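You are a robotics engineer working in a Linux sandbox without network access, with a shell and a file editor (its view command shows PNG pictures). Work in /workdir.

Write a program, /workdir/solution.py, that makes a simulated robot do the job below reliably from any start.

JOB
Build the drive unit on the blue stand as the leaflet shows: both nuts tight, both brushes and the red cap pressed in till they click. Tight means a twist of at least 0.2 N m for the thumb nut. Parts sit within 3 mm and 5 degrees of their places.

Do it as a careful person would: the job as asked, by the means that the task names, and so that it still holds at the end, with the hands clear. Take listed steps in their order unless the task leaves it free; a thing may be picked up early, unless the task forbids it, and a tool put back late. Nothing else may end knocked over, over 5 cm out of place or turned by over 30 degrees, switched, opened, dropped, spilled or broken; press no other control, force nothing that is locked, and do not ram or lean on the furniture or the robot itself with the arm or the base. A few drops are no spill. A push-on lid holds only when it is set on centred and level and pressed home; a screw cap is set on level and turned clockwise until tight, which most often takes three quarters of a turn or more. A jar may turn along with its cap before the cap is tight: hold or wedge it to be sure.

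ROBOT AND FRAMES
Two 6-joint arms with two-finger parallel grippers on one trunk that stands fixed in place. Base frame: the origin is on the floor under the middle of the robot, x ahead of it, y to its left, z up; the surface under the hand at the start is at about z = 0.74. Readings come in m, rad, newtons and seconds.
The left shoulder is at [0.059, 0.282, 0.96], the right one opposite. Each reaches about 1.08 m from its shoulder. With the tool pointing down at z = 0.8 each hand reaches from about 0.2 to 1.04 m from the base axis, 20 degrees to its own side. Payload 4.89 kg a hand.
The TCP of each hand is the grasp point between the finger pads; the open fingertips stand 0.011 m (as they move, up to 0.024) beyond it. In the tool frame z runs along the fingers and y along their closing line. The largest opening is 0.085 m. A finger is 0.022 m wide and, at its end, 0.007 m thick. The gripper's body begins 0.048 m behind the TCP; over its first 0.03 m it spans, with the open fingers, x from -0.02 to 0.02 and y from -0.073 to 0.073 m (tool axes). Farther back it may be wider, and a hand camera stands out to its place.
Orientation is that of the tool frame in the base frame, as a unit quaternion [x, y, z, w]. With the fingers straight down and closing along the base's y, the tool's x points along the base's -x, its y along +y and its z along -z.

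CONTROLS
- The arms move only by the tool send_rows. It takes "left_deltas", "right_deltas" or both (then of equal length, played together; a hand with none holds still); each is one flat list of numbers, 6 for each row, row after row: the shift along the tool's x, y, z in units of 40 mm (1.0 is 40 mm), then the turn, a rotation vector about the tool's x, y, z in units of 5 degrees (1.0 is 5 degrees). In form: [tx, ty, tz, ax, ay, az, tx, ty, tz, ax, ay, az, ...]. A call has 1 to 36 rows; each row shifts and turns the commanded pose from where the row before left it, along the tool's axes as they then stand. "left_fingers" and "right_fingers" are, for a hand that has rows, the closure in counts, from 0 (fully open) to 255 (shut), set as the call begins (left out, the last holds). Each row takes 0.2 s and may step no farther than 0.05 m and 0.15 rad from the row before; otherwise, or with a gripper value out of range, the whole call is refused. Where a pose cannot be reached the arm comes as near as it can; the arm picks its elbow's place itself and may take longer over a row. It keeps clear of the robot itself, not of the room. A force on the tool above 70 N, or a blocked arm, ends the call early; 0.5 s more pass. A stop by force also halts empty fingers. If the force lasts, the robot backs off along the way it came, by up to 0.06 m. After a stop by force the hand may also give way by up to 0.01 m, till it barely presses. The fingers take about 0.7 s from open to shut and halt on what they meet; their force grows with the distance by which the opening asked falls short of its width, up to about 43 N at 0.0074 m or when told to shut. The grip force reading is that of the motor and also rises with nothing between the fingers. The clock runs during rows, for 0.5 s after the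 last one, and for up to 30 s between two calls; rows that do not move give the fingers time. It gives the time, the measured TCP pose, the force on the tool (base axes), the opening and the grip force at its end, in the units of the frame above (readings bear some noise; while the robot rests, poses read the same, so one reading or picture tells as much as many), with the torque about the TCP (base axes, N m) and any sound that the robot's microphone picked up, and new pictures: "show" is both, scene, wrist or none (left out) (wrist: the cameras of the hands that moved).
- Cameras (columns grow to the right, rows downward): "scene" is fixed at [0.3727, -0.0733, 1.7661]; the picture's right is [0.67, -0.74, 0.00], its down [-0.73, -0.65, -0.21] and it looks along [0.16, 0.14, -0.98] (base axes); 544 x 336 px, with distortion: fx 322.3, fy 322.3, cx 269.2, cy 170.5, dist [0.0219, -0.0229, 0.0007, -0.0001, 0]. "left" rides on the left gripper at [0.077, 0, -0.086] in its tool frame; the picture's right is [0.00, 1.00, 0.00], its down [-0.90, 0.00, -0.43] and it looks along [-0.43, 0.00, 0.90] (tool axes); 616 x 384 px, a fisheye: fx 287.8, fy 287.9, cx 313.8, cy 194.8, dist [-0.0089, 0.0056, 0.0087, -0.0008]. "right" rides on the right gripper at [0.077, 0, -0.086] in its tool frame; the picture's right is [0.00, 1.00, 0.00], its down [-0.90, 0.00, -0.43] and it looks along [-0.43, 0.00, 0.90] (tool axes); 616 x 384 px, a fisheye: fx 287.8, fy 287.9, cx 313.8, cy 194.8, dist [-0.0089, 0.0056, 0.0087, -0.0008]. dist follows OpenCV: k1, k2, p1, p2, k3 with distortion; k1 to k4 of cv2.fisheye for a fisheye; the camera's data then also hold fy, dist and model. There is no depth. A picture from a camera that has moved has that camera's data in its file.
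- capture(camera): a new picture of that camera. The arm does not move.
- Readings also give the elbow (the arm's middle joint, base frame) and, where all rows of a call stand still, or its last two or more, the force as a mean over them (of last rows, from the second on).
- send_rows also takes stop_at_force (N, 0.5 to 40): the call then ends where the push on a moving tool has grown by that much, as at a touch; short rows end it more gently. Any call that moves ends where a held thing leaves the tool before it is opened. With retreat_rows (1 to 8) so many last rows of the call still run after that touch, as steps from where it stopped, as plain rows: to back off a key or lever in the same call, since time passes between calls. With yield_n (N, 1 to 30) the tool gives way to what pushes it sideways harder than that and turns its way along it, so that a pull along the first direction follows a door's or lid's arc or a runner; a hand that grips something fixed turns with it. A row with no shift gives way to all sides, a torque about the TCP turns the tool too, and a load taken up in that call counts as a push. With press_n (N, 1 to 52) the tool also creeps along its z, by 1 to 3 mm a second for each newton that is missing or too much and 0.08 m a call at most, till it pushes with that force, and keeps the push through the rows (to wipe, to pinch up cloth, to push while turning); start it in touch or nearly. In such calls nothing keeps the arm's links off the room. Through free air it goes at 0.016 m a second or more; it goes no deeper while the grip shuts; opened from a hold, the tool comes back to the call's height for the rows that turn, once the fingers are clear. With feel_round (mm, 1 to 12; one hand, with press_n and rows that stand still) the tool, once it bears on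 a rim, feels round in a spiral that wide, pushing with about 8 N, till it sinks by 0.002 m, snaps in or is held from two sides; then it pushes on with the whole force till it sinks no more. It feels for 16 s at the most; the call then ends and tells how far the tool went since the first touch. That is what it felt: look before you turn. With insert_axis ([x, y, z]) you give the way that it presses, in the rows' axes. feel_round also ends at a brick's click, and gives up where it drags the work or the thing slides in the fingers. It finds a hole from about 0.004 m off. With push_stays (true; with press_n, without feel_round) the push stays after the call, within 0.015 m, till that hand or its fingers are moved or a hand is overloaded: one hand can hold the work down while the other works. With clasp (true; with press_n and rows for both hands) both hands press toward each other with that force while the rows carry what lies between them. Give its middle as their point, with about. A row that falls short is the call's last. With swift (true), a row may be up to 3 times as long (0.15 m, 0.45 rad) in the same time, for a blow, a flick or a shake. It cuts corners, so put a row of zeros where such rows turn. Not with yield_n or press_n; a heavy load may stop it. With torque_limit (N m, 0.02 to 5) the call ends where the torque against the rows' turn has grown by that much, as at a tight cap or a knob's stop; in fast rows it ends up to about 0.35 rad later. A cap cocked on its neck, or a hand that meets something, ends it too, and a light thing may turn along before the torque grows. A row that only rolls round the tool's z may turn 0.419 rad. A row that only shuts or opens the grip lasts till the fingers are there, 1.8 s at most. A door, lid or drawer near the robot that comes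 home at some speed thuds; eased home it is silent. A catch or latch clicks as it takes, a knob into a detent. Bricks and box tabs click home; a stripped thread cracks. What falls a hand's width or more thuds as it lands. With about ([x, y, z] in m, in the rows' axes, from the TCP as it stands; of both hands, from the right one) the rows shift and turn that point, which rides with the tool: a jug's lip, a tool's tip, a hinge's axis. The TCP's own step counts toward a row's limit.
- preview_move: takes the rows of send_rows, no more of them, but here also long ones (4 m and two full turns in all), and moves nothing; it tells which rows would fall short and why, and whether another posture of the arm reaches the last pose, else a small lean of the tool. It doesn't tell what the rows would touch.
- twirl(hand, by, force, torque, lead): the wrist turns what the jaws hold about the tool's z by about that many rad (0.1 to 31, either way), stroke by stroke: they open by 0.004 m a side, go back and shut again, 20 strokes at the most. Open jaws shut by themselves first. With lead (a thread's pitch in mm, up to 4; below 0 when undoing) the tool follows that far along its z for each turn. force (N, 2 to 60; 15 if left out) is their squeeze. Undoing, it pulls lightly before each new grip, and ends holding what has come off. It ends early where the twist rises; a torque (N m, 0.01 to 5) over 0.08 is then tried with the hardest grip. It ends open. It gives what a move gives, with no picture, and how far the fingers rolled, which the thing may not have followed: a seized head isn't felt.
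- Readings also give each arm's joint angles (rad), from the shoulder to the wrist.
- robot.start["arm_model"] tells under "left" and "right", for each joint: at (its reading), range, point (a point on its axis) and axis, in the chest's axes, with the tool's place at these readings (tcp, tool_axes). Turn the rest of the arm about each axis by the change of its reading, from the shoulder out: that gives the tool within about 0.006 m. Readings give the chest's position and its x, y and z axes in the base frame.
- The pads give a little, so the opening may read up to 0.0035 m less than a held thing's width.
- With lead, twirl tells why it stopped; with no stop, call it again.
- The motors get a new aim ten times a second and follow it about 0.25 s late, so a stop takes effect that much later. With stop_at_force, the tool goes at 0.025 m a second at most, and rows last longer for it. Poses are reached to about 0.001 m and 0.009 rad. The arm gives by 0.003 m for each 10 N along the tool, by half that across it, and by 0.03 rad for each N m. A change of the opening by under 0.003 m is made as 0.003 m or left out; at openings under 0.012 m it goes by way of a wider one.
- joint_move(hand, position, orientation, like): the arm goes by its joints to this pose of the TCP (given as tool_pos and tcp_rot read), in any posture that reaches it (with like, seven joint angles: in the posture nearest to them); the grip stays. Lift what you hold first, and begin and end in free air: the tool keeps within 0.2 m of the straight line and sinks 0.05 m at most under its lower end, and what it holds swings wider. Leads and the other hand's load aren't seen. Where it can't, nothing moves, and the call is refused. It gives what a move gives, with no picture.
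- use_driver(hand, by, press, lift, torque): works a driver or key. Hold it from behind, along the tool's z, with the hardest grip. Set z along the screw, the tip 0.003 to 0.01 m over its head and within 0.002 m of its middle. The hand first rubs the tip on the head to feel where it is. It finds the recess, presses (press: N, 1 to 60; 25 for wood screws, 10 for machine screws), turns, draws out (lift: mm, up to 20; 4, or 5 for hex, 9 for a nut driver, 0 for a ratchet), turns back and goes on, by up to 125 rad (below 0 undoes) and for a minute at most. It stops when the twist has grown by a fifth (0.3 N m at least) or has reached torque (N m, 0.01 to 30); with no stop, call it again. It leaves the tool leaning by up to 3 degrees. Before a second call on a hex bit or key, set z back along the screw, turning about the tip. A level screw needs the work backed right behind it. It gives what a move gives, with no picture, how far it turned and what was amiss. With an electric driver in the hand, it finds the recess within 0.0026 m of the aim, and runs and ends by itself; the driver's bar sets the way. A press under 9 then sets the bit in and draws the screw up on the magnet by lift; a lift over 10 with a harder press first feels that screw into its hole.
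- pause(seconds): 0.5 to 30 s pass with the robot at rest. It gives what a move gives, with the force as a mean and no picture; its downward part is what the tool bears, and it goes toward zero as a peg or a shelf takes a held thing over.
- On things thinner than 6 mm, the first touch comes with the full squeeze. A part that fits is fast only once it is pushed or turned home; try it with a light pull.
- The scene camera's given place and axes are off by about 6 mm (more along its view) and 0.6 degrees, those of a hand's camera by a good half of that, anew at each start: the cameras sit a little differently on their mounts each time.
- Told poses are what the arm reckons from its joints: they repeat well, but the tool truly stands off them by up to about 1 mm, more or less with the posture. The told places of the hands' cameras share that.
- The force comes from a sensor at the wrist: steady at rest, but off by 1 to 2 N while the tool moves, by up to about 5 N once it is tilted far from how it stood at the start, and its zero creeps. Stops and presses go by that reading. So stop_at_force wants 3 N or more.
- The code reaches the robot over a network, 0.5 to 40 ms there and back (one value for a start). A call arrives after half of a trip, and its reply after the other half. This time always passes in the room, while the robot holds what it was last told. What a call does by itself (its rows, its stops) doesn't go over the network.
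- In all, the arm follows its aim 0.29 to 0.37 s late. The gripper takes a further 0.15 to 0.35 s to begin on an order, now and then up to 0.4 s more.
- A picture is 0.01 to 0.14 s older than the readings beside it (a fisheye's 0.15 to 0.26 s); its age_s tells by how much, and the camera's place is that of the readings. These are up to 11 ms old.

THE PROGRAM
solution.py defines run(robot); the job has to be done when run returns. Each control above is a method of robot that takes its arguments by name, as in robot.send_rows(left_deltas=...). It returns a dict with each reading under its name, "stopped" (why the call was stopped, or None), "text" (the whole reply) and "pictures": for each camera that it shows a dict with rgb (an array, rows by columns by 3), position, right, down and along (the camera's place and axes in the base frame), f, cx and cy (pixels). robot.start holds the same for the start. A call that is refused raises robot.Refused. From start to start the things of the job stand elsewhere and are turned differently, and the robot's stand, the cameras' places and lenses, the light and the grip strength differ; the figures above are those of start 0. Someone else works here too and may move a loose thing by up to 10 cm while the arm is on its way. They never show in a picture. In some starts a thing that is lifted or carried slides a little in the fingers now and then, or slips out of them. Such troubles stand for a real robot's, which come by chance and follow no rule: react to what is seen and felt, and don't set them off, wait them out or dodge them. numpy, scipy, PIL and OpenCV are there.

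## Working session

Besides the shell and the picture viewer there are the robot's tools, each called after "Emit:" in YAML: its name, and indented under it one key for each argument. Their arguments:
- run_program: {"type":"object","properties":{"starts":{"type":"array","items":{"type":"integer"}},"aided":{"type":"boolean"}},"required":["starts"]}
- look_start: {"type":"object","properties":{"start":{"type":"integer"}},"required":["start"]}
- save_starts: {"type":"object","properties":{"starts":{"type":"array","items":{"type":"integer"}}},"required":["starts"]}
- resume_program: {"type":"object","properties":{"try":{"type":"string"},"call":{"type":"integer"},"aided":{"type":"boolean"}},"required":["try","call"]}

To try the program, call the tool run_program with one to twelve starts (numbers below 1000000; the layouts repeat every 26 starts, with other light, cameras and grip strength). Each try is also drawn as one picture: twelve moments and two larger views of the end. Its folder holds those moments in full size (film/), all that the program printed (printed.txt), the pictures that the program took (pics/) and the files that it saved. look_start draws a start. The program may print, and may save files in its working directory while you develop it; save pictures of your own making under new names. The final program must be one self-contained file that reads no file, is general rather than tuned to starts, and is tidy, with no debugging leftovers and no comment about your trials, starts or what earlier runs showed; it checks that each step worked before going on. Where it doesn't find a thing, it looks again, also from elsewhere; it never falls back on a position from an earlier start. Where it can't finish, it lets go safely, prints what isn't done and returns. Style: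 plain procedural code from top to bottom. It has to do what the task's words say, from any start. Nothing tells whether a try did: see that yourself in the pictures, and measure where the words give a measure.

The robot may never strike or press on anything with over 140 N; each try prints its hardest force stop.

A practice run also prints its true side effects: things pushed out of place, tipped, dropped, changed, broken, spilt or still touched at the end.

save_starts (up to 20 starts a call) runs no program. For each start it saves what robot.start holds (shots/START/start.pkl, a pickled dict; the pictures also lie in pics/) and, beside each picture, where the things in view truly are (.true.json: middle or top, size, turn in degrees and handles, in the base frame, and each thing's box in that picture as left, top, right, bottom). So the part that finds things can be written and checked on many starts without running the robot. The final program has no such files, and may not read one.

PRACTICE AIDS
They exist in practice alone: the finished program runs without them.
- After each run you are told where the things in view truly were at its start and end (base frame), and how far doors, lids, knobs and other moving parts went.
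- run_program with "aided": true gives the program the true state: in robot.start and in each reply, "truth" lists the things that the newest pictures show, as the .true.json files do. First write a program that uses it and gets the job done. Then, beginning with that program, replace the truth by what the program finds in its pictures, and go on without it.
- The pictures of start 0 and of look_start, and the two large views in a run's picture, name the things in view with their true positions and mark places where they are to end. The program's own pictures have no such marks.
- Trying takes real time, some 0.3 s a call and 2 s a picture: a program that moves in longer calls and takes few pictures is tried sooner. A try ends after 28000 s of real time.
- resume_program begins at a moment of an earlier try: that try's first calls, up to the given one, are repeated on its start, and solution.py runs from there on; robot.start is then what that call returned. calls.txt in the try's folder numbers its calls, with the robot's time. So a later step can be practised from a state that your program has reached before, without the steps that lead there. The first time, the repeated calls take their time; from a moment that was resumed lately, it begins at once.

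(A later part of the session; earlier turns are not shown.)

```bash
cd /workdir; cat src/40_fit.py src/45_find.py
```

```text
# ---------------------------------------------------------------- fitting a shape to pictures

def in_sight(view, points, others):
    seen = look_up(view.free, project(view, points)) > 0
    for thing in others:
        if seen.any():
            back = inverse(thing.pose)
            seen[seen] = ~hidden_by(SHAPES[thing.kind], apply(back, points[seen]), apply(back, view.pose[:3, 3]), 3.0)
    return seen


def visible_edges(shape, pose, view, others=(), most=220):
    """The numbers of the shape's edge samples that show in a view."""
    eye = apply(inverse(pose), view.pose[:3, 3])
    first, second = (np.einsum("ij,ij->i", face, eye - shape.points) > 0 for face in shape.faces)
    chosen = np.flatnonzero(np.where(shape.sharp, True, first != second))
    chosen = chosen[thinned(len(chosen), 2 * most)]
    lifted = shape.points[chosen] + 0.7 * shape.outward[chosen]
    shown = ~hidden_by(shape, lifted, eye)
    chosen = chosen[shown][in_sight(view, apply(pose, lifted[shown]), others)]
    return chosen[thinned(len(chosen), most)]


def edge_lines(shape, pose, view, chosen):
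    """For edge samples: their places, pixels, normals in the picture, and pixels across per millimetre moved."""
    points = apply(pose, shape.points[chosen])
    pixels = project(view, points + np.vstack([np.zeros(3), 0.1 * np.eye(3)])[:, None])
    slopes = (pixels[1:] - pixels[0]) / 0.1
    along = np.einsum("kij,ik->ij", slopes, shape.tangents[chosen] @ pose[:3, :3].T)
    across = unit(along[:, ::-1] * (1, -1))
    return points, pixels[0], across, np.einsum("kij,ij->ik", slopes, across)


def nearest_steps(view, pixels, across, reach):
    """How far along its normal the picture steps near each pixel, and how clear that step is (0 to 1)."""
    step = 0.5 if reach < 3 else 1.0
    offsets = np.arange(-np.ceil(reach / step) - 2, np.ceil(reach / step) + 3) * step
    line = pixels[:, None] + across[:, None] * offsets[:, None]
    aside = (across[:, ::-1] * (1, -1))[:, None]
    profile = sum(cv2.remap(view.image, (line + side * aside).astype(np.float32), None, cv2.INTER_LINEAR,
                            borderMode=cv2.BORDER_REPLICATE) for side in (-1, 0, 1)) / 3
    change = (profile[:, 2:] - profile[:, :-2]) / (2 * step)
    grey = change.mean(-1)
    strength = np.sqrt(grey ** 2 + 2 * np.sum((change - grey[..., None]) ** 2, -1))
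    before, here, after = strength[:, :-2], strength[:, 1:-1], strength[:, 2:]
    merit = np.where((here >= before) & (here > after), here / (here + 8), 0) * np.exp(-0.7 * (offsets[2:-2] / reach) ** 2)
    rows, best = np.arange(len(pixels)), merit.argmax(1)
    before, here, after = before[rows, best], here[rows, best], after[rows, best]
    fine = np.clip(0.5 * (after - before) / np.maximum(2 * here - before - after, 1e-6), -0.5, 0.5)
    return offsets[2:-2][best] + fine * step, np.where(merit[rows, best] > 0, np.clip((here - 1.5) / 4, 0, 1), 0)


def edge_equations(shape, pose, view, chosen, reach, about):
    """Rows of least squares for a small shift and turn (degrees, about a point) of the shape."""
    points, pixels, across, slopes = edge_lines(shape, pose, view, chosen)
    misses, clarity = nearest_steps(view, pixels, across, reach)
    return np.hstack([slopes, np.radians(np.cross(points - about, slopes))]), misses, clarity


def robust_solve(rows, misses, weights, scale, prior, pull):
    answer = np.zeros(rows.shape[1])
    for spread in (2 * scale, scale, scale):
        trust = weights / (1 + ((misses - rows @ answer) / spread) ** 2) ** 2
        answer = np.linalg.solve((rows.T * trust) @ rows + prior, (rows.T * trust) @ misses + prior @ pull)
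    return answer


FREE = (20, 20, 20, 40, 40, 40)
FLAT = (20, 20, 0.01, 0.01, 0.01, 40)
LEVEL = (20, 20, 20, 0.01, 0.01, 40)


def fit(kind, pose, views, others=(), reaches=(4, 3, 2, 1.5), slack=FREE, axes=np.eye(3)):
    """The pose at which a shape's edges lie best on the pictures' edges.

    slack tells how far it is likely to be off the given pose, along and about the given axes.
    """
    shape, start = SHAPES[kind], pose
    both = np.kron(np.eye(2), axes)
    prior = both @ np.diag(4 / np.square(slack, dtype=float)) @ both.T
    for reach in reaches:
        chosen = [(view, visible_edges(shape, pose, view, others)) for view in views]
        for _ in range(2):
            middle = apply(pose, shape.middle)
            blocks = [edge_equations(shape, pose, view, edges, reach, middle) for view, edges in chosen if len(edges)]
            if not blocks:
                return pose
            rows, misses, clarity = (np.concatenate(column) for column in zip(*blocks))
            pull = np.r_[apply(start, shape.middle) - middle, turn_of(start @ inverse(pose))]
            change = robust_solve(rows, misses, clarity, 0.5 * reach, prior, pull)
            pose = shift(change[:3]) @ turn(change[3:], middle) @ pose
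    return pose


def edge_match(kind, pose, views, others=()):
    """The share of a shape's visible edges that the pictures bear out."""
    shape, hits = SHAPES[kind], [np.zeros(6)]
    for view in views:
        chosen = visible_edges(shape, pose, view, others)
        if len(chosen):
            _, pixels, across, _ = edge_lines(shape, pose, view, chosen)
            misses, clarity = nearest_steps(view, pixels, across, 2)
            hits.append(clarity * np.exp(-0.5 * (misses / 0.9) ** 2))
    return float(np.concatenate(hits).mean())


def fit_mount(views, mount, stand):
    """Where the camera truly sits on the hand, from views of the stand from several sides."""
    shape = SHAPES["stand"]
    prior = np.diag(4 / np.square(np.r_[20, 20, 0.01, 0.01, 0.01, 20, 3, 3, 3, 0.5, 0.5, 0.5]))
    for reach in (9, 7, 5, 4, 3, 2, 2, 1.5, 1.5):
        blocks = []
        for view in views:
            chosen = visible_edges(shape, stand, view, most=400)
            rows, misses, clarity = edge_equations(shape, stand, view, chosen, reach, stand[:3, 3])
            swing = rows[:, 3:] + np.radians(np.cross(stand[:3, 3] - view.pose[:3, 3], rows[:, :3]))
            axes = view.pose[:3, :3]
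            blocks.append((np.hstack([rows, -rows[:, :3] @ axes, -swing @ axes]), misses, clarity))
        rows, misses, clarity = (np.concatenate(column) for column in zip(*blocks))
        back = inverse(mount) @ NOMINAL_MOUNT
        change = robust_solve(rows, misses, clarity, 0.5 * reach, prior, np.r_[np.zeros(6), back[:3, 3], turn_of(back)])
        stand = shift(change[:3]) @ turn(change[3:6], stand[:3, 3]) @ stand
        mount = mount @ shift(change[6:9]) @ turn(change[9:])
        for view in views:
            view.pose = view.tool @ mount
    return mount, stand


# ---------------------------------------------------------------- finding things

CELL, STOREY, STOREYS = 2.0, 4.0, 17
PEDESTALS = {"bearing": 6, "washer": 8}
SEARCH_ORDER = FIXTURES + ("armature", "field", "bracket", "shield", "fan", "pulley", "bearing", "brush", "cap", "nut",
                           "collar", "washer", "long sleeve", "short sleeve")


def resting_ways(tilts, spins=(0,), step=15):
    """Orientations to try, in groups that look too much alike to be told apart before they are fitted."""
    return [[turn(tilt * heading(way)) @ turn(spin * Z) @ (turn(way * Z) if tilt == 90 else np.eye(4))
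             for way in range(0, 360, 360 if tilt in (0, 180) else step if tilt == 90 else 45) for spin in spins]
            for tilt in tilts]


def ways_to_try(kind, fallen):
    """A part that may have fallen could lie any way up."""
    half_turn = range(0, 180, 12)
    if kind in FIXTURES:
        return resting_ways([0], range(-24, 25, 3))
    if kind == "armature":
        return [[turn(way * Z) @ turn(tilt * X) for way in range(0, 360, 5)] for tilt in (78, 84, 90, 96, 102)]
    if kind in ("shield", "field", "bracket"):
        tilts = [0, 15, 32] if kind == "bracket" or fallen else [0]
        return resting_ways(tilts + [180] * fallen, half_turn) + resting_ways([90] * fallen, (-27, 0, 27, 90), 10)
    if kind == "brush":
        return resting_ways([90] + [180] * fallen)
    if kind == "fan":
        return resting_ways([0] + [25, 90, 155, 180] * fallen, (0, 10, 20))
    if kind in ("nut", "cap"):
        return resting_ways([0, 25, 50, 90, 155, 180])
    return resting_ways([0, 25, 65, 90])


def colour_volume(views, low, high):
    """For cells in storeys over the bench: how much the views from above agree on each colour there."""
    places = np.stack(np.meshgrid(np.arange(low[0], high[0], CELL), np.arange(low[1], high[1], CELL), indexing="ij"), -1)
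    cells = np.zeros((IRON + 1, STOREYS, *places.shape[:2]), np.uint8)
    for storey in range(STOREYS):
        height = BENCH + STOREY * storey
        sums = np.zeros((*places.shape[:2], len(cells)), np.float32)
        sums[..., AIR] = 1
        for view in views:
            slant = norm(places - view.pose[:2, 3]) / (view.pose[2, 3] - height)
            near = slant < (0.7 if len(views) > 6 else 1.3)
            pixels = project(view, np.column_stack([places[near], np.full(near.sum(), height)]))
            weights = look_up(view.free, pixels) / (1 + (slant[near] / 0.35) ** 2) ** 1.5
            sums[near] += (look_up(colour_layers(view), pixels, slice(None)) * weights.astype(np.float32)).T
        cells[:, storey] = np.moveaxis(255 * sums / sums[..., :IRON].sum(-1, keepdims=True), -1, 0)
    return Record(cells=cells, places=places)


def template(shape, way, most=90):
    """Points on top of a shape turned that way, and points just beside it, with their colours and weights."""
    points = apply(way, shape.skin - shape.middle)
    floor = points[:, 2].min()
    order = np.argsort(points[:, 2])
    order = order[points[order, 2] - floor < STOREY * (STOREYS - 1)]
    size = int(shape.radius / CELL) + 6
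    top = np.full((2 * size, 2 * size), -1)
    top[tuple(np.round(points[order, :2] / CELL).astype(int).T + size)] = np.arange(len(order))
    top = ndimage.grey_closing(top, 2 + int(shape.spacing > CELL))
    distance, nearest = ndimage.distance_transform_edt(top < 0, return_indices=True)
    blocks = []
    for zone, sign in ((top >= 0, 1), ((distance > 1.5) & (distance < 3), -1)):
        cells = np.random.default_rng(0).permutation(np.argwhere(zone))[:most]
        source = order[top[tuple(nearest[:, cells[:, 0], cells[:, 1]])]]
        colours = shape.colours[source]
        weights = np.bincount(colours)[colours] ** -0.5
        blocks.append((cells - size, points[source, 2] - floor, colours, sign * weights / weights.sum() / 255))
    return [np.concatenate(column) for column in zip(*blocks)], -floor


def guesses(volume, kind, allowed, fallen, most):
    """The most likely places of a kind of thing; at each, the best pose of every group of orientations."""
    shape, (_, _, rows, columns) = SHAPES[kind], volume.cells.shape
    key = np.bincount(shape.colours, 1 + 4 * (shape.colours < DARK)).argmax()
    present = ndimage.uniform_filter(volume.cells[key, 1:14].max(0), 3) > 90
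    reach = 1 + 2 * int(np.clip(0.5 * shape.radius, 4, 22) / CELL)
    stride = 1 if shape.radius < 25 else 2 if shape.radius < 110 else 3
    spots = np.argwhere((ndimage.maximum_filter(present, reach) & allowed)[::stride, ::stride]) * stride
    if not len(spots):
        return []
    places = volume.places[tuple(spots.T)]
    groups = []
    for ways in ways_to_try(kind, fallen):
        scores, poses = [], []
        for way in ways:
            (cells, heights, colours, weights), middle = template(shape, way)
            for lift in (0,) if kind in FIXTURES else (0, 7, 15):
                storeys = np.minimum(np.round((heights + lift) / STOREY).astype(int), STOREYS - 1)
                offsets = ((colours.astype(int) * STOREYS + storeys) * rows + cells[:, 0]) * columns + cells[:, 1]
                found = volume.cells.take(np.add.outer(offsets, spots @ (columns, 1)), mode="clip")
                scores.append(weights.astype(np.float32) @ found.astype(np.float32))
                poses.append(shift((BENCH + lift + middle) * Z) @ way @ shift(-shape.middle))
        groups.append((np.max(scores, 0), np.argmax(scores, 0), poses))
    best, answer = np.max([scores - 0.12 * (number > 0) for number, (scores, _, _) in enumerate(groups)], 0), []
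    while len(answer) < most and best.max() > 0.2:
        apart = norm(places - places[best.argmax()])
        picks = [(np.where(apart < 8, scores, -1), choice, poses) for scores, choice, poses in groups]
        answer.append([shift(np.r_[places[scores.argmax()], 0]) @ poses[choice[scores.argmax()]]
                       for number, (scores, choice, poses) in enumerate(picks)
                       if number == 0 or scores.max() > best.max() - 0.25])
        best[apart < max(13, 0.6 * shape.radius)] = -1
    return answer


def colour_match(kind, pose, views, others=()):
    """How much of a shape shows its own colours, less how much of what lies just round it does so too."""
    shape, sums = SHAPES[kind], np.array([(0.0, 5.0), (0.0, 3.0)])
    skin, normals, colours = shape.skin[:600], shape.normals[:600], shape.colours[:600]
    mirrors_the_bench = (colours >= PALE) & (normals @ pose[2, :3] < 0.4)
    for view in views:
        eye = apply(inverse(pose), view.pose[:3, 3])
        facing = np.clip(np.sum(normals * unit(eye - skin), 1), 0, 1) ** 2
        facing *= ~hidden_by(shape, skin + normals, eye) * np.where(mirrors_the_bench, 0.1, 1)
        edges = visible_edges(shape, pose, view, most=120)
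        ways = unit(shape.points[edges] - eye)
        aside = unit(np.cross(ways, shape.tangents[edges]))
        aside *= np.sign(np.sum(aside * shape.outward[edges], 1, keepdims=True))
        beside = shape.points[edges] + aside * (0.8 + norm(eye - shape.middle) / 150)
        clear = ~hidden_by(shape, beside + 250 * ways, eye)
        rim = colour_at(shape, shape.points[edges] - 0.9 * shape.outward[edges])
        for row, (points, expected, weights) in enumerate(((skin, colours, facing), (beside, rim, clear))):
            points = apply(pose, points)
            weights = weights * in_sight(view, points, others)
            sums[row] += weights @ (look_up(colour_layers(view), project(view, points), expected) / 255), weights.sum()
    return sums[0, 0] / sums[0, 1] - sums[1, 0] / sums[1, 1]


def likeness(kind, pose, views, others=()):
    return (colour_match(kind, pose, views, others) + edge_match(kind, pose, views, others)) / 2


def middle_of(thing):
    return apply(thing.pose, SHAPES[thing.kind].middle)


def skin_of(thing):
    return apply(thing.pose, SHAPES[thing.kind].skin)


def things_near(things, place, distance):
    return [thing for thing in things if norm(middle_of(thing) - place) < SHAPES[thing.kind].radius + distance]


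def best_views(views, place, count):
    showing = [view for view in views if look_up(view.free, project(view, place))]
    return sorted(showing, key=lambda view: norm(view.pose[:3, 3] - place))[:count]


def overlap(thing, others):
    """The share of a thing that would lie inside other things, their holes, or the bench."""
    shape = SHAPES[thing.kind]
    points = apply(thing.pose, np.vstack([shape.skin[:200], (shape.skin - 2 * shape.normals)[:200]]))
    inside = points[:, 2] < BENCH - 1.5
    for other in others:
        shape = SHAPES[other.kind]
        inside |= colour_at(Record(grid=shape.core, origin=shape.origin), apply(inverse(other.pose), points))
    return inside.mean()


def supports(kind, place, known):
    """The heights of the flat surfaces that a thing at this place could rest on."""
    heights = [BENCH]
    for thing in known:
        spots = apply(inverse(thing.pose), np.column_stack([circle(8, *place[:2], corners=8), np.full(8, BENCH + 3)]))
        if thing.kind in FIXTURES + ("stand",) and kind not in FIXTURES and colour_at(SHAPES[thing.kind], spots).any():
            heights.append(BENCH + (6 if thing.kind == "stand" else 9))
            if thing.kind == "board" and kind in PEDESTALS:
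                heights.append(heights[-1] + PEDESTALS[kind])
    return heights


def examine(kind, poses, views, known):
    """Fits each of several poses at one place, and gives the thing that explains the pictures best."""
    shape = SHAPES[kind]
    place = apply(poses[0], shape.middle)
    views = best_views(views, place, 6 if shape.radius > 60 else 4)
    near = things_near(known, place, shape.radius + 15)
    tall = [thing for thing in near if thing.kind != "board"]
    reaches = (5, 4, 3, 2, 1.5)
    options = []
    for pose in poses:
        fits = [] if kind in FIXTURES else [(fit(kind, pose, views, tall, reaches, (5, 5, 4, 6, 6, 10)), 0)]
        axis = pose[:3, 2]
        square = axis * ((0, 0, 1) if abs(axis[2]) > 0.7 else (1, 1, 0))
        if angle_between(axis, square) < 9 and kind != "armature":
            pose = turn(swing_to(axis, square), apply(pose, shape.middle)) @ pose
            lowest = apply(pose, shape.corners)[:, 2].min()
            fits += [(fit(kind, shift((height - lowest) * Z) @ pose, views, tall, reaches, FLAT), 0.04)
                     for height in supports(kind, place, near)]
        for fitted, bonus in fits:
            thing = Record(kind=kind, pose=fitted, state="loose")
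            thing.score = likeness(kind, fitted, views, tall) - overlap(thing, near) + bonus
            options.append(thing)
    return max(options, key=lambda thing: thing.score + 0.02 * thing.pose[2, 2])


def find_things(volume, views, wanted, known, allowed, fallen=False):
    """Looks for the wanted kinds of things, the large ones first, as they may hide or mimic small ones."""
    found = []
    for kind in sorted(set(wanted), key=SEARCH_ORDER.index):
        count, free, options, chosen = wanted.count(kind), allowed.copy(), [], []
        for thing in known + found:
            if thing.kind not in FIXTURES + ("stand", "armature") and SHAPES[kind].radius < 25:
                free &= ~footprint(volume, thing)
        for poses in guesses(volume, kind, free, fallen, count + 14):
            options.append(examine(kind, poses, views, known + found))
            chosen = []
            for thing in sorted(options, key=lambda thing: -thing.score):
                if len(chosen) < count and thing.score > 0.5 and overlap(thing, chosen) < 0.1 and all(
                        norm(middle_of(thing) - middle_of(other)) > 12 for other in chosen):
                    chosen.append(thing)
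            if len(chosen) == count and (chosen[-1].score > 0.8 or chosen[-1].score > 0.66 and len(options) > count + 1):
                break
        found += chosen
        LOG.append((kind, options, chosen))
    return found


def backdrop(volume, stand):
    """How far each cell lies behind the foot of a leaflet that stands at the back of the bench."""
    ahead = volume.places[..., 0] - stand.pose[0, 3]
    covered = cv2.morphologyEx((volume.cells[GREEN, 0] < 110).astype(np.uint8), cv2.MORPH_OPEN, np.ones((9, 61), np.uint8))
    covered = np.cumprod((covered & (ahead > 160))[::-1], 0)[::-1]
    return CELL * np.cumsum(covered, 0)


def footprint(volume, thing):
    marks = np.zeros(volume.places.shape[:2], np.uint8)
    cells = np.round((skin_of(thing)[:, :2] - volume.places[0, 0]) / CELL).astype(int)
    marks[tuple(cells[np.all((cells >= 0) & (cells < marks.shape), 1)].T)] = 1
    return cv2.morphologyEx(marks, cv2.MORPH_CLOSE, np.ones((7, 7), np.uint8)) > 0


LOG = []
```

```bash
cd /workdir; cat src/60_arms.py src/65_clear.py src/70_survey.py
```

```text
# ---------------------------------------------------------------- moving the arms

DOWN = np.diag([-1.0, 1.0, -1.0, 1.0])
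ROLL_LIMIT = 168


class Setback(Exception):
    """Something didn't go as planned."""


def take_readings(cell, reply):
    for hand in cell.hands:
        hand.pose = shift(1000 * np.array(reply[hand.name + "_tool_pos"]) + hand.offset)
        hand.pose[:3, :3] = Rotation.from_quat(reply[hand.name + "_tcp_rot"]).as_matrix()
        hand.opening = 1000 * reply[hand.name + "_opening"]
        hand.force = np.array(reply[hand.name + "_ft_force"])
        hand.torque = np.array(reply[hand.name + "_ft_torque"])
    cell.reply = reply


def make_cell(robot):
    cell = Record(robot=robot, hands=[], things=[], stand=None, pins=[], plan=None, upset=False, clutter=np.zeros((0, 3)))
    for name, side in (("left", 1), ("right", -1)):
        base = 1000 * np.add(robot.start["chest position"], robot.start["arm_model"][name]["point"][0])
        cell.hands.append(Record(name=name, side=side, base=base, offset=np.zeros(3), mount=NOMINAL_MOUNT, tint=None,
                                 held=None, grip=None))
    take_readings(cell, robot.start)
    for hand, other in zip(cell.hands, cell.hands[::-1]):
        hand.aim, hand.other = hand.pose, other
    return cell


def posture(hand, tool):
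    """How the arm stands with its tool at a pose. Its links are pairs of end points."""
    pointing = tool[:3, 2]
    wrist = tool[:3, 3] - 242 * pointing
    out = wrist - hand.base
    swing = np.degrees(np.arctan2(out[1], out[0]) + hand.side * np.arcsin(min(1, 134 / norm(out[:2]))))
    ahead, inward = heading(swing), heading(swing - 90 * hand.side)
    stub = unit(ahead * -pointing[2] + Z * (pointing @ ahead))
    knuckle = wrist - 100 * stub
    span = knuckle - 134 * inward - hand.base
    length = norm(span)
    along = (425 ** 2 - 392 ** 2 + length ** 2) / (2 * length)
    elbow = hand.base + along * unit(span) + np.sqrt(max(0, 425 ** 2 - along ** 2)) * unit(Z * (span @ ahead) - ahead * span[2])
    roll = np.degrees(np.arctan2(stub @ tool[:3, 1], -stub @ tool[:3, 0]))
    return Record(roll=roll, spare=817 - length, askew=abs(pointing @ inward),
                  possible=length < 806 and span @ ahead > 150 and abs(pointing @ inward) < 0.96,
                  links=np.array([(hand.base + 138 * inward, elbow + 138 * inward), (elbow, hand.base + span),
                                  (knuckle - 147 * inward, knuckle), (knuckle, wrist + 10 * stub),
                                  (wrist - 20 * pointing, wrist + 105 * pointing)]))


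def within_reach(hand, tool):
    arm = posture(hand, tool)
    return arm.possible and abs(arm.roll) < ROLL_LIMIT


def tool_pose(place, yaw=0.0, lean=(0, 0, 0)):
    return shift(place) @ turn(lean) @ turn(yaw * Z) @ DOWN


def yaw_and_lean(tool):
    lean = swing_to(-Z, tool[:3, 2])
    upright = turn(-lean) @ tool
    return np.degrees(np.arctan2(-upright[1, 0], -upright[0, 0])), lean


def line(hand, start, goal, step=42.0):
    """Poses on a straight way, turning whichever way round the wrist allows."""
    (first_yaw, first_lean), (last_yaw, last_lean) = yaw_and_lean(start), yaw_and_lean(goal)
    short = (last_yaw - first_yaw + 180) % 360 - 180
    for sweep in (short, short - np.copysign(360, short)):
        turning = norm(last_lean - first_lean) + abs(sweep)
        count = int(max(norm(goal[:3, 3] - start[:3, 3]) / step, turning / 8)) + 1
        poses = [tool_pose(start[:3, 3] + share * (goal[:3, 3] - start[:3, 3]), first_yaw + share * sweep,
                           first_lean + share * (last_lean - first_lean)) for share in np.linspace(0, 1, count + 1)]
        if np.abs(np.diff([posture(hand, pose).roll for pose in poses])).max() < 180:
            break
    return poses[1:]


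def closure(opening):
    return int(np.clip(round((85.2 - opening) / 0.335), 0, 255)) if opening else 255


def rows_between(poses):
    steps = [inverse(a) @ b for a, b in zip(poses, poses[1:])]
    return [float(value) for step in steps for value in (*step[:3, 3] / 40, *turn_of(step) / 5)]


def send(cell, hand, poses, opening=None, **options):
    """Plays a row for each pose. Tells why the robot stopped early, or None."""
    if opening is not None:
        options[hand.name + "_fingers"] = closure(opening)
    for first in range(0, len(poses), 36):
        batch = [hand.aim] + poses[first:first + 36]
        options[hand.name + "_deltas"] = rows_between(batch)
        take_readings(cell, cell.robot.send_rows(**options))
        gave_way = cell.reply["stopped"] or "press_n" in options or "yield_n" in options
        hand.aim = hand.pose if gave_way else batch[-1]
        if "row's line" in (cell.reply["stopped"] or ""):
            way = unit(batch[-1][:3, 3] - batch[0][:3, 3])
            hand.aim = shift(way * (way @ (hand.pose[:3, 3] - batch[-1][:3, 3]))) @ batch[-1]
        if cell.reply["stopped"]:
            break
    return cell.reply["stopped"]


def move(cell, hand, *goals, opening=None, step=42.0):
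    """Goes through free air from goal to goal, and waits till the arm stands still."""
    poses = [hand.aim]
    for goal in goals:
        poses += line(hand, poses[-1], goal, step)
    stopped = send(cell, hand, poses[1:] + 2 * poses[-1:], opening)
    if stopped:
        raise Setback(f"the {hand.name} arm was stopped: {stopped}")
    drift = hand.pose[:3, 3] - hand.aim[:3, 3]
    hand.aim = shift(drift * np.clip(1 - 0.7 / max(norm(drift), 0.1), 0.1, 1)) @ hand.aim


def settle(cell, hand, goal, opening=None, back=Z, step=8.0):
    """The arm ignores very small last steps, so an exact pose is reached from a little way off."""
    near = shift(2.4 * back) @ turn(1.3 * Z, goal[:3, 3]) @ goal
    move(cell, hand, near, goal, opening=opening, step=step)


def set_fingers(cell, hand, opening):
    return send(cell, hand, [hand.aim], opening)


def look(cell, hand):
    picture = cell.robot.capture(camera=hand.name)["pictures"][hand.name]
    return make_view(picture, hand)


def viewpoint(target, distance, yaw, lean=(0, 0, 0), off_axis=12):
    """The tool's pose that shows a target in the part of the picture that the fingers leave free."""
    sight = np.array([-np.sin(np.radians(off_axis)), 0, np.cos(np.radians(off_axis))])
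    return tool_pose(target, yaw, lean) @ shift(-NOMINAL_MOUNT[:3, 3] - distance * sight)


# ---------------------------------------------------------------- keeping clear of things

LINK_RADII = np.array([62, 52, 43, 43, 41])


def obstacles(cell, *but):
    """Points on everything that stands on the bench."""
    return np.vstack([cell.clutter] + [skin_of(thing) for thing in cell.things if thing.state != "held" and thing not in but])


def hand_points(opening, spacing=16):
    return np.vstack([list(itertools.product(*[np.linspace(a, b, 2 + int((b - a) / spacing)) for a, b in zip(low, high)]))
                      for low, high in zip(*hand_boxes(opening))])


@functools.cache
def swept_hand(narrow, wide):
    """Points on the outside of the hand as it goes from one opening to another; its body is given some air."""
    blocks = []
    for low, high in zip(*(pick(a, b) for pick, a, b in zip((np.minimum, np.maximum), hand_boxes(narrow), hand_boxes(wide)))):
        spacing = 4 if high[2] > 0 else 7
        high = high + (0, 0, 0 if high[2] > 0 else 3)
        points = np.array(list(itertools.product(*[np.linspace(a, b, 2 + int((b - a) / spacing)) for a, b in zip(low, high)])))
        blocks.append(points[np.any(np.isclose(points, high), 1) | np.any(np.isclose(points, low)[:, :2], 1)])
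    return np.vstack(blocks)


def hand_room(tool, opening, points, most=10.0):
    """How near the hand comes to any of the points, up to a distance that is ample."""
    local = (points - tool[:3, 3]) @ tool[:3, :3]
    room = most
    for low, high in zip(*hand_boxes(opening)):
        near = local[(local[:, 2] < high[2] + room) & (local[:, 0] > low[0] - room) & (local[:, 0] < high[0] + room)]
        if len(near):
            room = min(room, norm(np.maximum(np.maximum(low - near, near - high), 0)).min())
    return room


def link_distances(links, points):
    starts, ways = links[:, None, 0], links[:, None, 1] - links[:, None, 0]
    along = np.clip(np.sum((points - starts) * ways, -1) / np.sum(ways ** 2, -1), 0, 1)
    return norm(points - starts - along[..., None] * ways) - LINK_RADII[:, None]


def arm_room(hand, tool, points):
    links = posture(hand, tool).links
    points = points[points[:, 2] > links[..., 2].min() - 70][::5]
    return link_distances(links, points).min(initial=links[..., 2].min() - 60 - BENCH)


def height_map(points, margin):
    heights = np.full((300, 400), BENCH, np.float32)
    np.maximum.at(heights, map_cells(points), points[:, 2])
    return cv2.dilate(heights, cv2.getStructuringElement(cv2.MORPH_ELLIPSE, (margin // 2 + 1,) * 2))


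def map_cells(points):
    return tuple(np.clip(((points[:, :2] + (0, 800)) / 4).astype(int), 0, (299, 399)).T)


def safe_heights(cell, hand, tools, floor=BENCH, margin=16):
    """For each pose, the lowest height of the TCP at which the hand and its load clear everything."""
    ground = np.maximum(height_map(obstacles(cell), margin), floor)
    if hand.held:
        body = np.vstack([hand_points(hand.opening), apply(hand.grip, SHAPES[hand.held.kind].skin[:600])])
    else:
        body = np.vstack([hand_points(85), hand_points(20)])
    heights = []
    for tool in tools:
        wrist = [np.linspace(a, b, 8) + way for a, b in posture(hand, tool).links[2:]
                 for way in (-36 * Z, *(28 * heading(90 * k) - 24 * Z for k in range(4)))]
        points = np.vstack([apply(tool, body), *wrist])
        heights.append(tool[2, 3] + np.max(ground[map_cells(points)] - points[:, 2]) + 0.75 * margin)
    return np.array(heights)


def at_least(tool, height):
    return shift(max(0, height - tool[2, 3]) * Z) @ tool


def above(cell, hand, tool):
    return at_least(tool, safe_heights(cell, hand, [tool])[0])


def drawn_in(hand, tool, spare=8):
    while posture(hand, tool).spare < spare:
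        tool = shift(3 * unit((hand.base - tool[:3, 3]) * (1, 1, 0))) @ tool
    return tool


def cross_over(cell, hand, goal, opening=None, floor=BENCH):
    """Goes straight up, across no higher than needed, and straight down to the goal."""
    way = [hand.aim] + line(hand, hand.aim, goal, 12)
    for _ in range(2):
        heights = ndimage.maximum_filter1d(safe_heights(cell, hand, way, floor), 7)
        heights = np.minimum(np.maximum.accumulate(heights), np.maximum.accumulate(heights[::-1])[::-1])
        way = [drawn_in(hand, at_least(tool, height)) for tool, height in zip(way, heights)]
    move(cell, hand, *way[:-1:3], way[-1], goal, opening=opening)


def rise(cell, hand, least=0):
    move(cell, hand, drawn_in(hand, above(cell, hand, shift(least * Z) @ hand.aim)), step=25)


def park(cell, hand):
    place = tool_pose(hand.base + (330, 110 * hand.side, 70))
    if norm(hand.aim[:3, 3] - place[:3, 3]) > 10:
        cross_over(cell, hand, place, floor=BENCH + 180)


def travel(cell, hand, goal, opening=None):
    park(cell, hand.other)
    far = norm(goal[:2, 3] - hand.aim[:2, 3]) > 130
    from_afar = abs(hand.aim[1, 3]) > 500 and hand.aim[2, 3] > BENCH + 250
    cross_over(cell, hand, goal, opening, BENCH + (180 if from_afar else 40 if far else 0))


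# ---------------------------------------------------------------- getting to know the bench

def look_from(cell, hand, tool, opening=85):
    """A picture from that pose, or from as much higher and nearer as it takes."""
    for _ in range(2):
        tool = above(cell, hand, drawn_in(hand, tool, 14))
    travel(cell, hand, tool, opening)
    return look(cell, hand)


def blue_patch(views):
    """The middle of the blue patch in front of the robot that is most like the stand's plate."""
    places = np.mgrid[350:900:4, -300:350:4, BENCH + 15:BENCH + 16][..., 0].transpose(1, 2, 0)
    blue, seen = np.zeros((2, *places.shape[:2]))
    for view in views:
        pixels = project(view, places)
        weights = look_up(view.free, pixels) / norm(places - view.pose[:3, 3]) ** 2
        blue += weights * look_up(colour_layers(view), pixels, BLUE) / 255
        seen += weights
    blue = ndimage.gaussian_filter(blue / np.maximum(seen, 1e-12), 9)
    return places[np.unravel_index(blue.argmax(), blue.shape)] if blue.max() > 0.5 else None


def calibrate(cell, hand, place):
    """Learns the camera's true mount and colour cast from views round the stand, and gives the stand's pose."""
    views = [look_from(cell, hand, viewpoint(place, 285, yaw, lean)) for yaw, lean in (
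        (0, (0, 0, 0)), (0, (24, 0, 0)), (0, (0, -24, 0)), (0, (-24, 0, 0)), (90, (0, -8, 0)), (-90, (0, -8, 0)))]
    hand.tint = bench_tint(views)
    for view in views:
        view.tint = hand.tint
    place = blue_patch(views)
    if place is None:
        raise Setback("the blue stand is not where it seemed to be")
    stand = max((fit("stand", shift((place[0] + ahead, place[1], BENCH)) @ turn(yaw * Z), views[:1], (), (14, 10, 7, 4, 2), FLAT)
                 for yaw in range(0, 180, 15) for ahead in (-8, 0)), key=lambda pose: edge_match("stand", pose, views[:1]))
    hand.mount, stand = fit_mount(views, hand.mount, stand)
    if edge_match("stand", stand, views) < 0.5:
        raise Setback("the blue stand could not be made out")
    return stand


def find_stand(cell):
    cell.clutter = np.mgrid[300:960:12, -450:600:12, BENCH + 130:BENCH + 131].reshape(3, -1).T
    views = []
    for hand in cell.hands:
        views.append(make_view(cell.robot.start["pictures"][hand.name], hand))
        views[-1].tint = hand.tint = bench_tint(views[-1:])
    for ahead, aside in ((560, 0), (720, 0), (420, 0), (600, 200), (600, -200)):
        views.append(look_from(cell, cell.hands[1], tool_pose((ahead, aside, BENCH + 290))))
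        place = blue_patch(views)
        if place is not None:
            stands = [calibrate(cell, hand, place) for hand in cell.hands[::-1]]
            cell.stand = Record(kind="stand", pose=stands[0].copy(), state="fixed")
            cell.stand.pose[:3, 3] = (stands[0][:3, 3] + stands[1][:3, 3]) / 2
            cell.things.append(cell.stand)
            for hand, stand in zip(cell.hands[::-1], stands):
                hand.offset = cell.stand.pose[:3, 3] - stand[:3, 3]
                hand.aim = shift(hand.offset) @ hand.aim
            return
    raise Setback("the blue stand was not found")


def nearer_hand(cell, place):
    return min(cell.hands, key=lambda hand: norm(hand.base[:2] - place[:2]))


def survey_views(cell):
    views = []
    for column, aside in enumerate((400, 265, 130, -5, -140, -275)):
        for ahead in (-240, -125, -10, 105)[::-1 if column % 2 else 1]:
            hand = cell.hands[0 if aside > 0 else 1]
            views.append(look_from(cell, hand, viewpoint(cell.stand.pose[:3, 3] + (ahead, aside, 0), 285, 0, off_axis=0)))
    return views


def grown(mask, millimetres):
    return ndimage.distance_transform_edt(~mask) * CELL <= millimetres if mask.any() else mask


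def note_clutter(cell, volume, bench, behind):
    """Keeps points for what is no part of the kit: leaflets, pegs and whatever else covers the bench."""
    known = np.any([footprint(volume, thing) for thing in cell.things], 0)
    covered = bench & (volume.cells[GREEN, 0] < 60) & (volume.cells[AIR, 0] < 200) & (behind == 0) & ~grown(known, 10)
    covered = ndimage.binary_opening(covered, iterations=2)[::2, ::2]
    places, behind = volume.places[::2, ::2], behind[::2, ::2]
    blocks = [np.column_stack([places[covered], np.full(covered.sum(), BENCH + height)]) for height in (15, 30, 45)]
    feet = places[(behind > 0) & (behind <= 2 * CELL)]
    blocks += [np.column_stack([feet + (0.66 * height - 2, 0), np.full(len(feet), BENCH + height)]) for height in range(0, 260, 5)]
    for board in cell.things:
        if board.kind == "board":
            rows = (-28, 32) if board.pose[1, 3] > cell.stand.pose[1, 3] else (32,)
            blocks += [apply(board.pose, np.column_stack([circle(5, x, y, 6), np.full(6, height)]))
                       for x in rows for y in (-81, -27, 27, 81) for height in (14, 19)]
    cell.clutter = np.vstack(blocks)


def survey(cell, wanted, fallen=False):
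    """Looks over the whole bench for the wanted kinds of things."""
    views = survey_views(cell)
    middle = cell.stand.pose[:3, 3]
    volume = colour_volume(views, middle - (290, 400, 0), middle + (310, 560, 0))
    green = ndimage.binary_opening(volume.cells[GREEN, 0] > 180, iterations=3)
    bench = np.outer(green.mean(1) > 0.05, green.mean(0) > 0.1)
    behind = backdrop(volume, cell.stand)
    allowed = bench & ~grown(behind > 0, 12)
    cell.things += find_things(volume, views, [kind for kind in wanted if kind in FIXTURES], cell.things, allowed)
    own_wood = np.any([footprint(volume, thing) for thing in cell.things], 0)
    other_wood = ndimage.binary_opening(bench & (volume.cells[WOOD, 2] > 128) & ~grown(own_wood, 25), iterations=3)
    allowed &= grown(~grown(other_wood, 30), 30)
    cell.things += find_things(volume, views, [kind for kind in wanted if kind not in FIXTURES], cell.things, allowed, fallen)
    note_clutter(cell, volume, bench, behind)
    cell.area = Record(places=volume.places, allowed=allowed)
    return views
```

```bash
cd /workdir; cat src/75_grasp.py src/78_seats.py
```

```text
# ---------------------------------------------------------------- choosing a grip

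def band(width, low, high, least=3.0, spins=(0,), aside=0.0, droop=0):
    """A stretch along a part where the pads may hold it: its width, its ends, how much of it they must cover.

    A heavy part that is held far from its middle droops in the grip by about the given angle.
    """
    return Record(width=width, low=low, high=high, least=least, spins=spins, aside=aside, droop=droop)


ACROSS = (90, 77, 103, 62, 118)
BANDS = {"shield": [band(5.7, 92, 126, 18, (0, 180), ROD)], "field": [band(56, 8, 38, 10, ACROSS)],
         "armature": [band(23.6, 108, 128.5, 13, droop=30), band(8.8, 129, 160, 18, droop=50), band(39.3, 76, 94, 17)],
         "bracket": [band(56.5, 18, 25.2, 6, ACROSS)], "bearing": [band(30, 0, 9)],
         "short sleeve": [band(12.7, 0, 27, 7)], "long sleeve": [band(12.9, 0, 35, 7)], "washer": [band(18, 0, 2.4, 2.3)],
         "nut": [band(25, 6, 14.6)], "brush": [band(13.7, 18.6, 35.4, 7)], "collar": [band(17.8, 0, 14.8, 5)],
         "fan": [band(56, 0, 12, 7)], "pulley": [band(40, 0, 18)], "cap": [band(17, 0, 11.1)]}
FLANGED = ("shield", "field", "bracket")
EITHER_WAY_UP = ("short sleeve", "long sleeve", "bearing", "field", "washer", "collar", "pulley")
GAP = 10
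MOST_LEAN = 56
MARGIN_COSTS = {1: 6.0, 2: 3.0, 3: 1.5, 5: 0.5, 9: 0.0}


@functools.cache
def grips(kind):
    """Poses of a part in the tool's frame in which the pads can hold it, the best first."""
    options = []
    for zone, pitch, depth in itertools.product(BANDS[kind], range(-165, 181, 15), (-3, -1, 1, 3, 5.5, 8, 11, 14)):
        tip, length = tip_reach(zone.width), zone.high - zone.low
        levels = np.linspace(zone.low - 1, zone.high + 2, int(np.clip(length + 2, 4, 10 if length < 20 else 7)))
        for spin, level in itertools.product(zone.spins, levels if pitch % 180 or depth == 3 else ()):
            pads = (tip - depth) * Z
            pose = shift(pads) @ turn((180 - pitch) * Y) @ turn(spin * Z) @ shift((0, -zone.aside, -level))
            points = apply(pose, np.linspace((0, zone.aside, zone.low), (0, zone.aside, zone.high), 40))
            contact = length * np.mean((np.abs(points[:, 0]) < 10) & (points[:, 2] < tip - 0.7) & (points[:, 2] > tip - 34))
            if contact >= zone.least:
                cost = min(length, 20) / contact + abs(spin - zone.spins[0]) % 180 / 30 + zone.droop / 15 + (pitch != 0) / 2
                options.append(Record(pose=pose, pitch=pitch, width=zone.width, droop=zone.droop, pads=pads, cost=cost))
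    return sorted(options, key=lambda grip: grip.cost + abs(grip.pitch) / 30)


def alike(kind, pose, turned_over=False):
    """The poses in which a part looks the same as in the given one."""
    if kind not in FLANGED + ("fan",):
        pose = frame(pose[:3, 3], pose[:3, 2], np.cross(Z, pose[:3, 2]) if abs(pose[2, 2]) < 0.995 else None)
    step = 180 if kind in FLANGED else 45 if kind == "brush" else 30 if kind == "fan" else 10
    poses = [pose @ turn(spin * Z) for spin in range(0, 360, step)]
    if turned_over and kind in EITHER_WAY_UP:
        poses += [pose @ turn(180 * Y, SHAPES[kind].middle) for pose in poses]
    return poses


def relief(points, middle):
    """Height maps of the surroundings of a place, grown sideways by each of the margins."""
    corner = middle[:2] - 300
    points = points[np.all(np.abs(points[:, :2] - middle[:2]) < 299, 1)]
    heights = np.full((600, 600), BENCH, np.float32)
    np.maximum.at(heights, tuple(np.round(points[:, :2] - corner).astype(int).T), points[:, 2])
    maps = [cv2.dilate(heights, cv2.getStructuringElement(cv2.MORPH_ELLIPSE, (2 * margin + 1,) * 2)) for margin in MARGIN_COSTS]
    return Record(corner=corner, points=points, maps=np.stack(maps, -1).reshape(-1, len(maps)))


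def lifts_needed(ground, body, tool):
    """For each margin, how far the hand must stay above a pose to clear the ground."""
    points = apply(tool, body)
    cells = np.clip(points[:, :2] - ground.corner + 0.5, 0, 599).astype(int)
    return np.maximum(0, np.max(ground.maps.take(600 * cells[:, 0] + cells[:, 1], 0).T.copy() - points[:, 2], 1) + 1.2)


def strain(hand, tool):
    arm = posture(hand, tool)
    return max(0, 40 - arm.spare) / 25 + max(0, abs(arm.roll) - 130) / 40 + 8 * max(0, arm.askew - 0.8)


def best_station(hands, tools, ground, body, most_lean, most_lift, now=None):
    """For each hand, the best of several poses for the tool at one place."""
    options, best = [], {}
    for tool in tools:
        lean = angle_between(tool[:3, 2], -Z)
        if lean <= most_lean:
            turning = 0.15 * (1 + tool[0, 0]) if now is None else min(2, angle_between(tool[:3, 1], now[:3, 1]) / 8)
            lifts = lifts_needed(ground, body, tool)
            costs = np.where(lifts <= most_lift, list(MARGIN_COSTS.values()) + lifts / 15, np.inf)
            if costs.min() < np.inf:
                options.append(Record(tool=tool, lift=lifts[costs.argmin()],
                                      cost=costs.min() + lean / 30 + 4 * abs(tool[2, 1]) + turning))
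    for hand, option in itertools.product(hands, sorted(options, key=lambda option: option.cost)):
        tool = shift(option.lift * Z) @ option.tool
        to_beat = best[hand].cost if hand in best else np.inf
        if (option.cost < to_beat and option.cost + strain(hand, tool) < to_beat and within_reach(hand, tool)
                and within_reach(hand, shift(50 * Z) @ tool) and arm_room(hand, tool, ground.points) > 4):
            best[hand] = Record(tool=option.tool, lift=option.lift, cost=option.cost + strain(hand, tool))
    return best


def least_lean(poses, grip):
    return np.degrees(np.arccos(min(1, np.max(-np.array(poses)[:, 2, :3] @ grip[2, :3]))))


def plan_move(cell, thing, seat):
    """The hand, the grip and the poses that best bring a thing to a seat, or None."""
    others, targets = obstacles(cell, thing), seat.poses
    here, there = relief(others, middle_of(thing)), relief(others, targets[0][:3, 3])
    sources, best = alike(thing.kind, thing.pose, True), None
    for grip in grips(thing.kind):
        droop = np.sign(grip.pitch) * min(grip.droop * norm(thing.pose[:2, 2]), max(0, abs(grip.pitch) - 25))
        carried = turn(droop * Y, grip.pads) @ grip.pose
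        leans = least_lean(sources, grip.pose), least_lean(targets, carried)
        if (leans[0] > MOST_LEAN or leans[1] > seat.lean or best and grip.cost + sum(leans) / 30 + 0.3 >= best.cost
                or hand_room(np.eye(4), grip.width + 3, apply(grip.pose, SHAPES[thing.kind].skin)) < 1.2):
            continue
        body = swept_hand(grip.width, grip.width + GAP)
        picks = best_station(cell.hands, sources @ inverse(grip.pose), here, body, MOST_LEAN, 0)
        places = best_station(picks, targets @ inverse(carried), there, body, seat.lean, seat.drop) if picks else {}
        for hand, place in places.items():
            cost = grip.cost + picks[hand].cost + place.cost + 0.3 * (hand is not nearer_hand(cell, middle_of(thing)))
            if best is None or cost < best.cost:
                best = Record(thing=thing, seat=seat, hand=hand, grip=grip, pick=picks[hand].tool, target=place.tool @ carried,
                              drop=place.lift, cost=cost, costs=(grip.cost, picks[hand].cost, place.cost))
    return best


def plan_setting(cell, plan):
    """Chooses the part's turn in its seat anew, as the hand now holds it. Tells whether there is any."""
    hand, seat = plan.hand, plan.seat
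    ground, body = relief(obstacles(cell), seat.poses[0][:3, 3]), swept_hand(plan.grip.width, plan.grip.width + GAP)
    place = best_station([hand], seat.poses @ inverse(hand.grip), ground, body, seat.lean + 10, seat.drop + 1.5, hand.aim).get(hand)
    if place:
        plan.target, plan.drop = place.tool @ hand.grip, min(place.lift, seat.drop)
    return place is not None


# ---------------------------------------------------------------- where the parts belong

def make_seat(kind, poses, entry, drop=0, lean=80, pin=None):
    """A part goes in against its seat's z axis, or straight down onto the bench.

    Its entry is how far before the seat it meets what it goes onto, its drop how far it may be left to slide by itself.
    """
    return Record(kind=kind, poses=np.array(poses), out=poses[0][:3, 2] if entry else Z, entry=entry, drop=drop, lean=lean,
                  pin=pin, part=None, tries=0)


def leaflet_steps(cell):
    """The leaflet's steps, each a list of seats. Levels count from the top of the stand."""
    base = cell.stand.pose @ shift(40 * Z)
    rods = [Record(kind="rod's end", owner="shield", pose=base @ shift((0, ROD * side, 126)), play=1) for side in BOTH]
    shaft = Record(kind="shaft's end", owner="armature", pose=base @ shift(169.7 * Z), play=4)
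    cell.pins = rods + [shaft]
    for pin in cell.pins:
        pin.off = np.zeros(3)

    def in_the_middle(kind, level, entry, drop=0, pin=None):
        return make_seat(kind, alike(kind, base @ shift(level * Z)), entry - level, drop, pin=pin)

    def on_the_shaft(kind, level, drop=0):
        return in_the_middle(kind, level, 169.7, drop, shaft)

    def on_the_rods(kind, level, drop=0, lean=80):
        return [make_seat(kind, alike(kind, pin.pose @ shift((level - 126) * Z)), 126 - level, drop, lean, pin) for pin in rods]

    brushes = [base @ shift((10.4 * side, 0, 90.3)) @ turn(90 * side * Y) for side in BOTH]
    return [[in_the_middle("shield", 0, 6)],
            [in_the_middle("bearing", 8, 14, 4), *on_the_rods("short sleeve", 8, 40)],
            [in_the_middle("field", 27, 118)],
            [in_the_middle("armature", -34.3, 17), *on_the_rods("long sleeve", 65)],
            [in_the_middle("bracket", 82, 151.7, pin=shaft)],
            [on_the_shaft("bearing", 107, 5), *on_the_rods("washer", 107, 6)],
            on_the_rods("nut", 109.4, lean=1),
            [make_seat("brush", [pose, pose @ turn(180 * Z)], 18.6) for pose in brushes],
            [on_the_shaft("collar", 116, 12)],
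            [on_the_shaft("fan", 131)],
            [on_the_shaft("pulley", 143)],
            [on_the_shaft("cap", 161)]]


def bench_seat(cell, thing, tilt):
    """A free place on the bench for a thing, tilted so: near where it is, and with room all round."""
    shape, area = SHAPES[thing.kind], cell.area
    taken = height_map(obstacles(cell, thing), 4)[map_cells(area.places.reshape(-1, 2))].reshape(area.allowed.shape) > BENCH
    room = CELL * ndimage.distance_transform_edt(ndimage.binary_erosion(area.allowed, iterations=12) & ~taken)
    cells = np.argwhere(room[::5, ::5] > 20) * 5
    places = area.places[tuple(cells.T)]
    ways = [turn(spin * Z) @ turn(tilt * X) @ shift(-shape.middle) for spin in range(0, 360, 15)]
    rooms = []
    for way in ways:
        under = np.round(apply(way, shape.skin[:250])[:, :2] / CELL).astype(int)
        rooms.append(room.take(np.add.outer(cells @ (room.shape[1], 1), under @ (room.shape[1], 1)), mode="clip").min(1))
    far = np.maximum(0, norm(places - nearer_hand(cell, middle_of(thing)).base[:2]) - 680)
    near_the_stand = np.maximum(0, 170 - norm(places - cell.stand.pose[:2, 3]))
    most = np.max(rooms, 0)
    best = np.argmin(1200 / np.clip(most, 1, 45) + 0.06 * norm(places - middle_of(thing)[:2]) + 0.2 * (far + near_the_stand))
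    poses = [shift((*places[best], BENCH - apply(way, shape.corners)[:, 2].min())) @ way @ turn(spin * Z)
             for way, left in zip(ways, rooms) if left[best] >= 0.6 * most[best] for spin in ((90, 270) if tilt else (0,))]
    return make_seat(thing.kind, poses, 0, 3, MOST_LEAN)


def lying_on(cell, thing):
    """The loose parts that the thing would strike on its way up."""
    points, covering = skin_of(thing), []
    for other in neighbours(cell, thing):
        if other.state == "loose":
            over = skin_of(other)
            pairs = cKDTree(points[:, :2]).sparse_distance_matrix(cKDTree(over[:, :2]), 0.8, output_type="ndarray")
            if len(pairs) > 8 and np.mean(over[pairs["j"], 2] - points[pairs["i"], 2]) > 2:
                covering.append(other)
    return covering


def plan_aside(cell, thing):
    """A plan that sets a thing on a free place, the right way up or at least nearer to that."""
    for tilt in (90,) if thing.kind in ("armature", "brush") else (0, 90):
        plan = plan_move(cell, thing, bench_seat(cell, thing, tilt))
        if plan:
            return plan
    return None


def next_move(cell, thing, seat):
    """What brings a thing nearer to its seat: the move there itself, or one that makes it possible."""
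    in_the_way = thing
    for _ in range(3):
        in_the_way = (lying_on(cell, in_the_way) + [in_the_way])[0]
    plan = plan_aside(cell, in_the_way) if in_the_way is not thing else None
    plan = plan or plan_move(cell, thing, seat) or plan_aside(cell, thing)
    near = cKDTree(skin_of(thing))
    for other in sorted(neighbours(cell, thing, 60), key=lambda other: near.query(skin_of(other)[:200])[0].min()):
        if not plan and other.state == "loose" and other.kind in KIT:
            plan = plan_aside(cell, other)
    if not plan:
        raise Setback(f"there is no way to take hold of the {thing.kind}")
    return plan


def crowds_the_stand(cell, thing):
    """So near the stand that the hand could not get at it once the unit has grown."""
    return thing.kind in KIT[1:] and thing.state == "loose" and norm((middle_of(thing) - cell.stand.pose[:3, 3])[:2]) < 88
```

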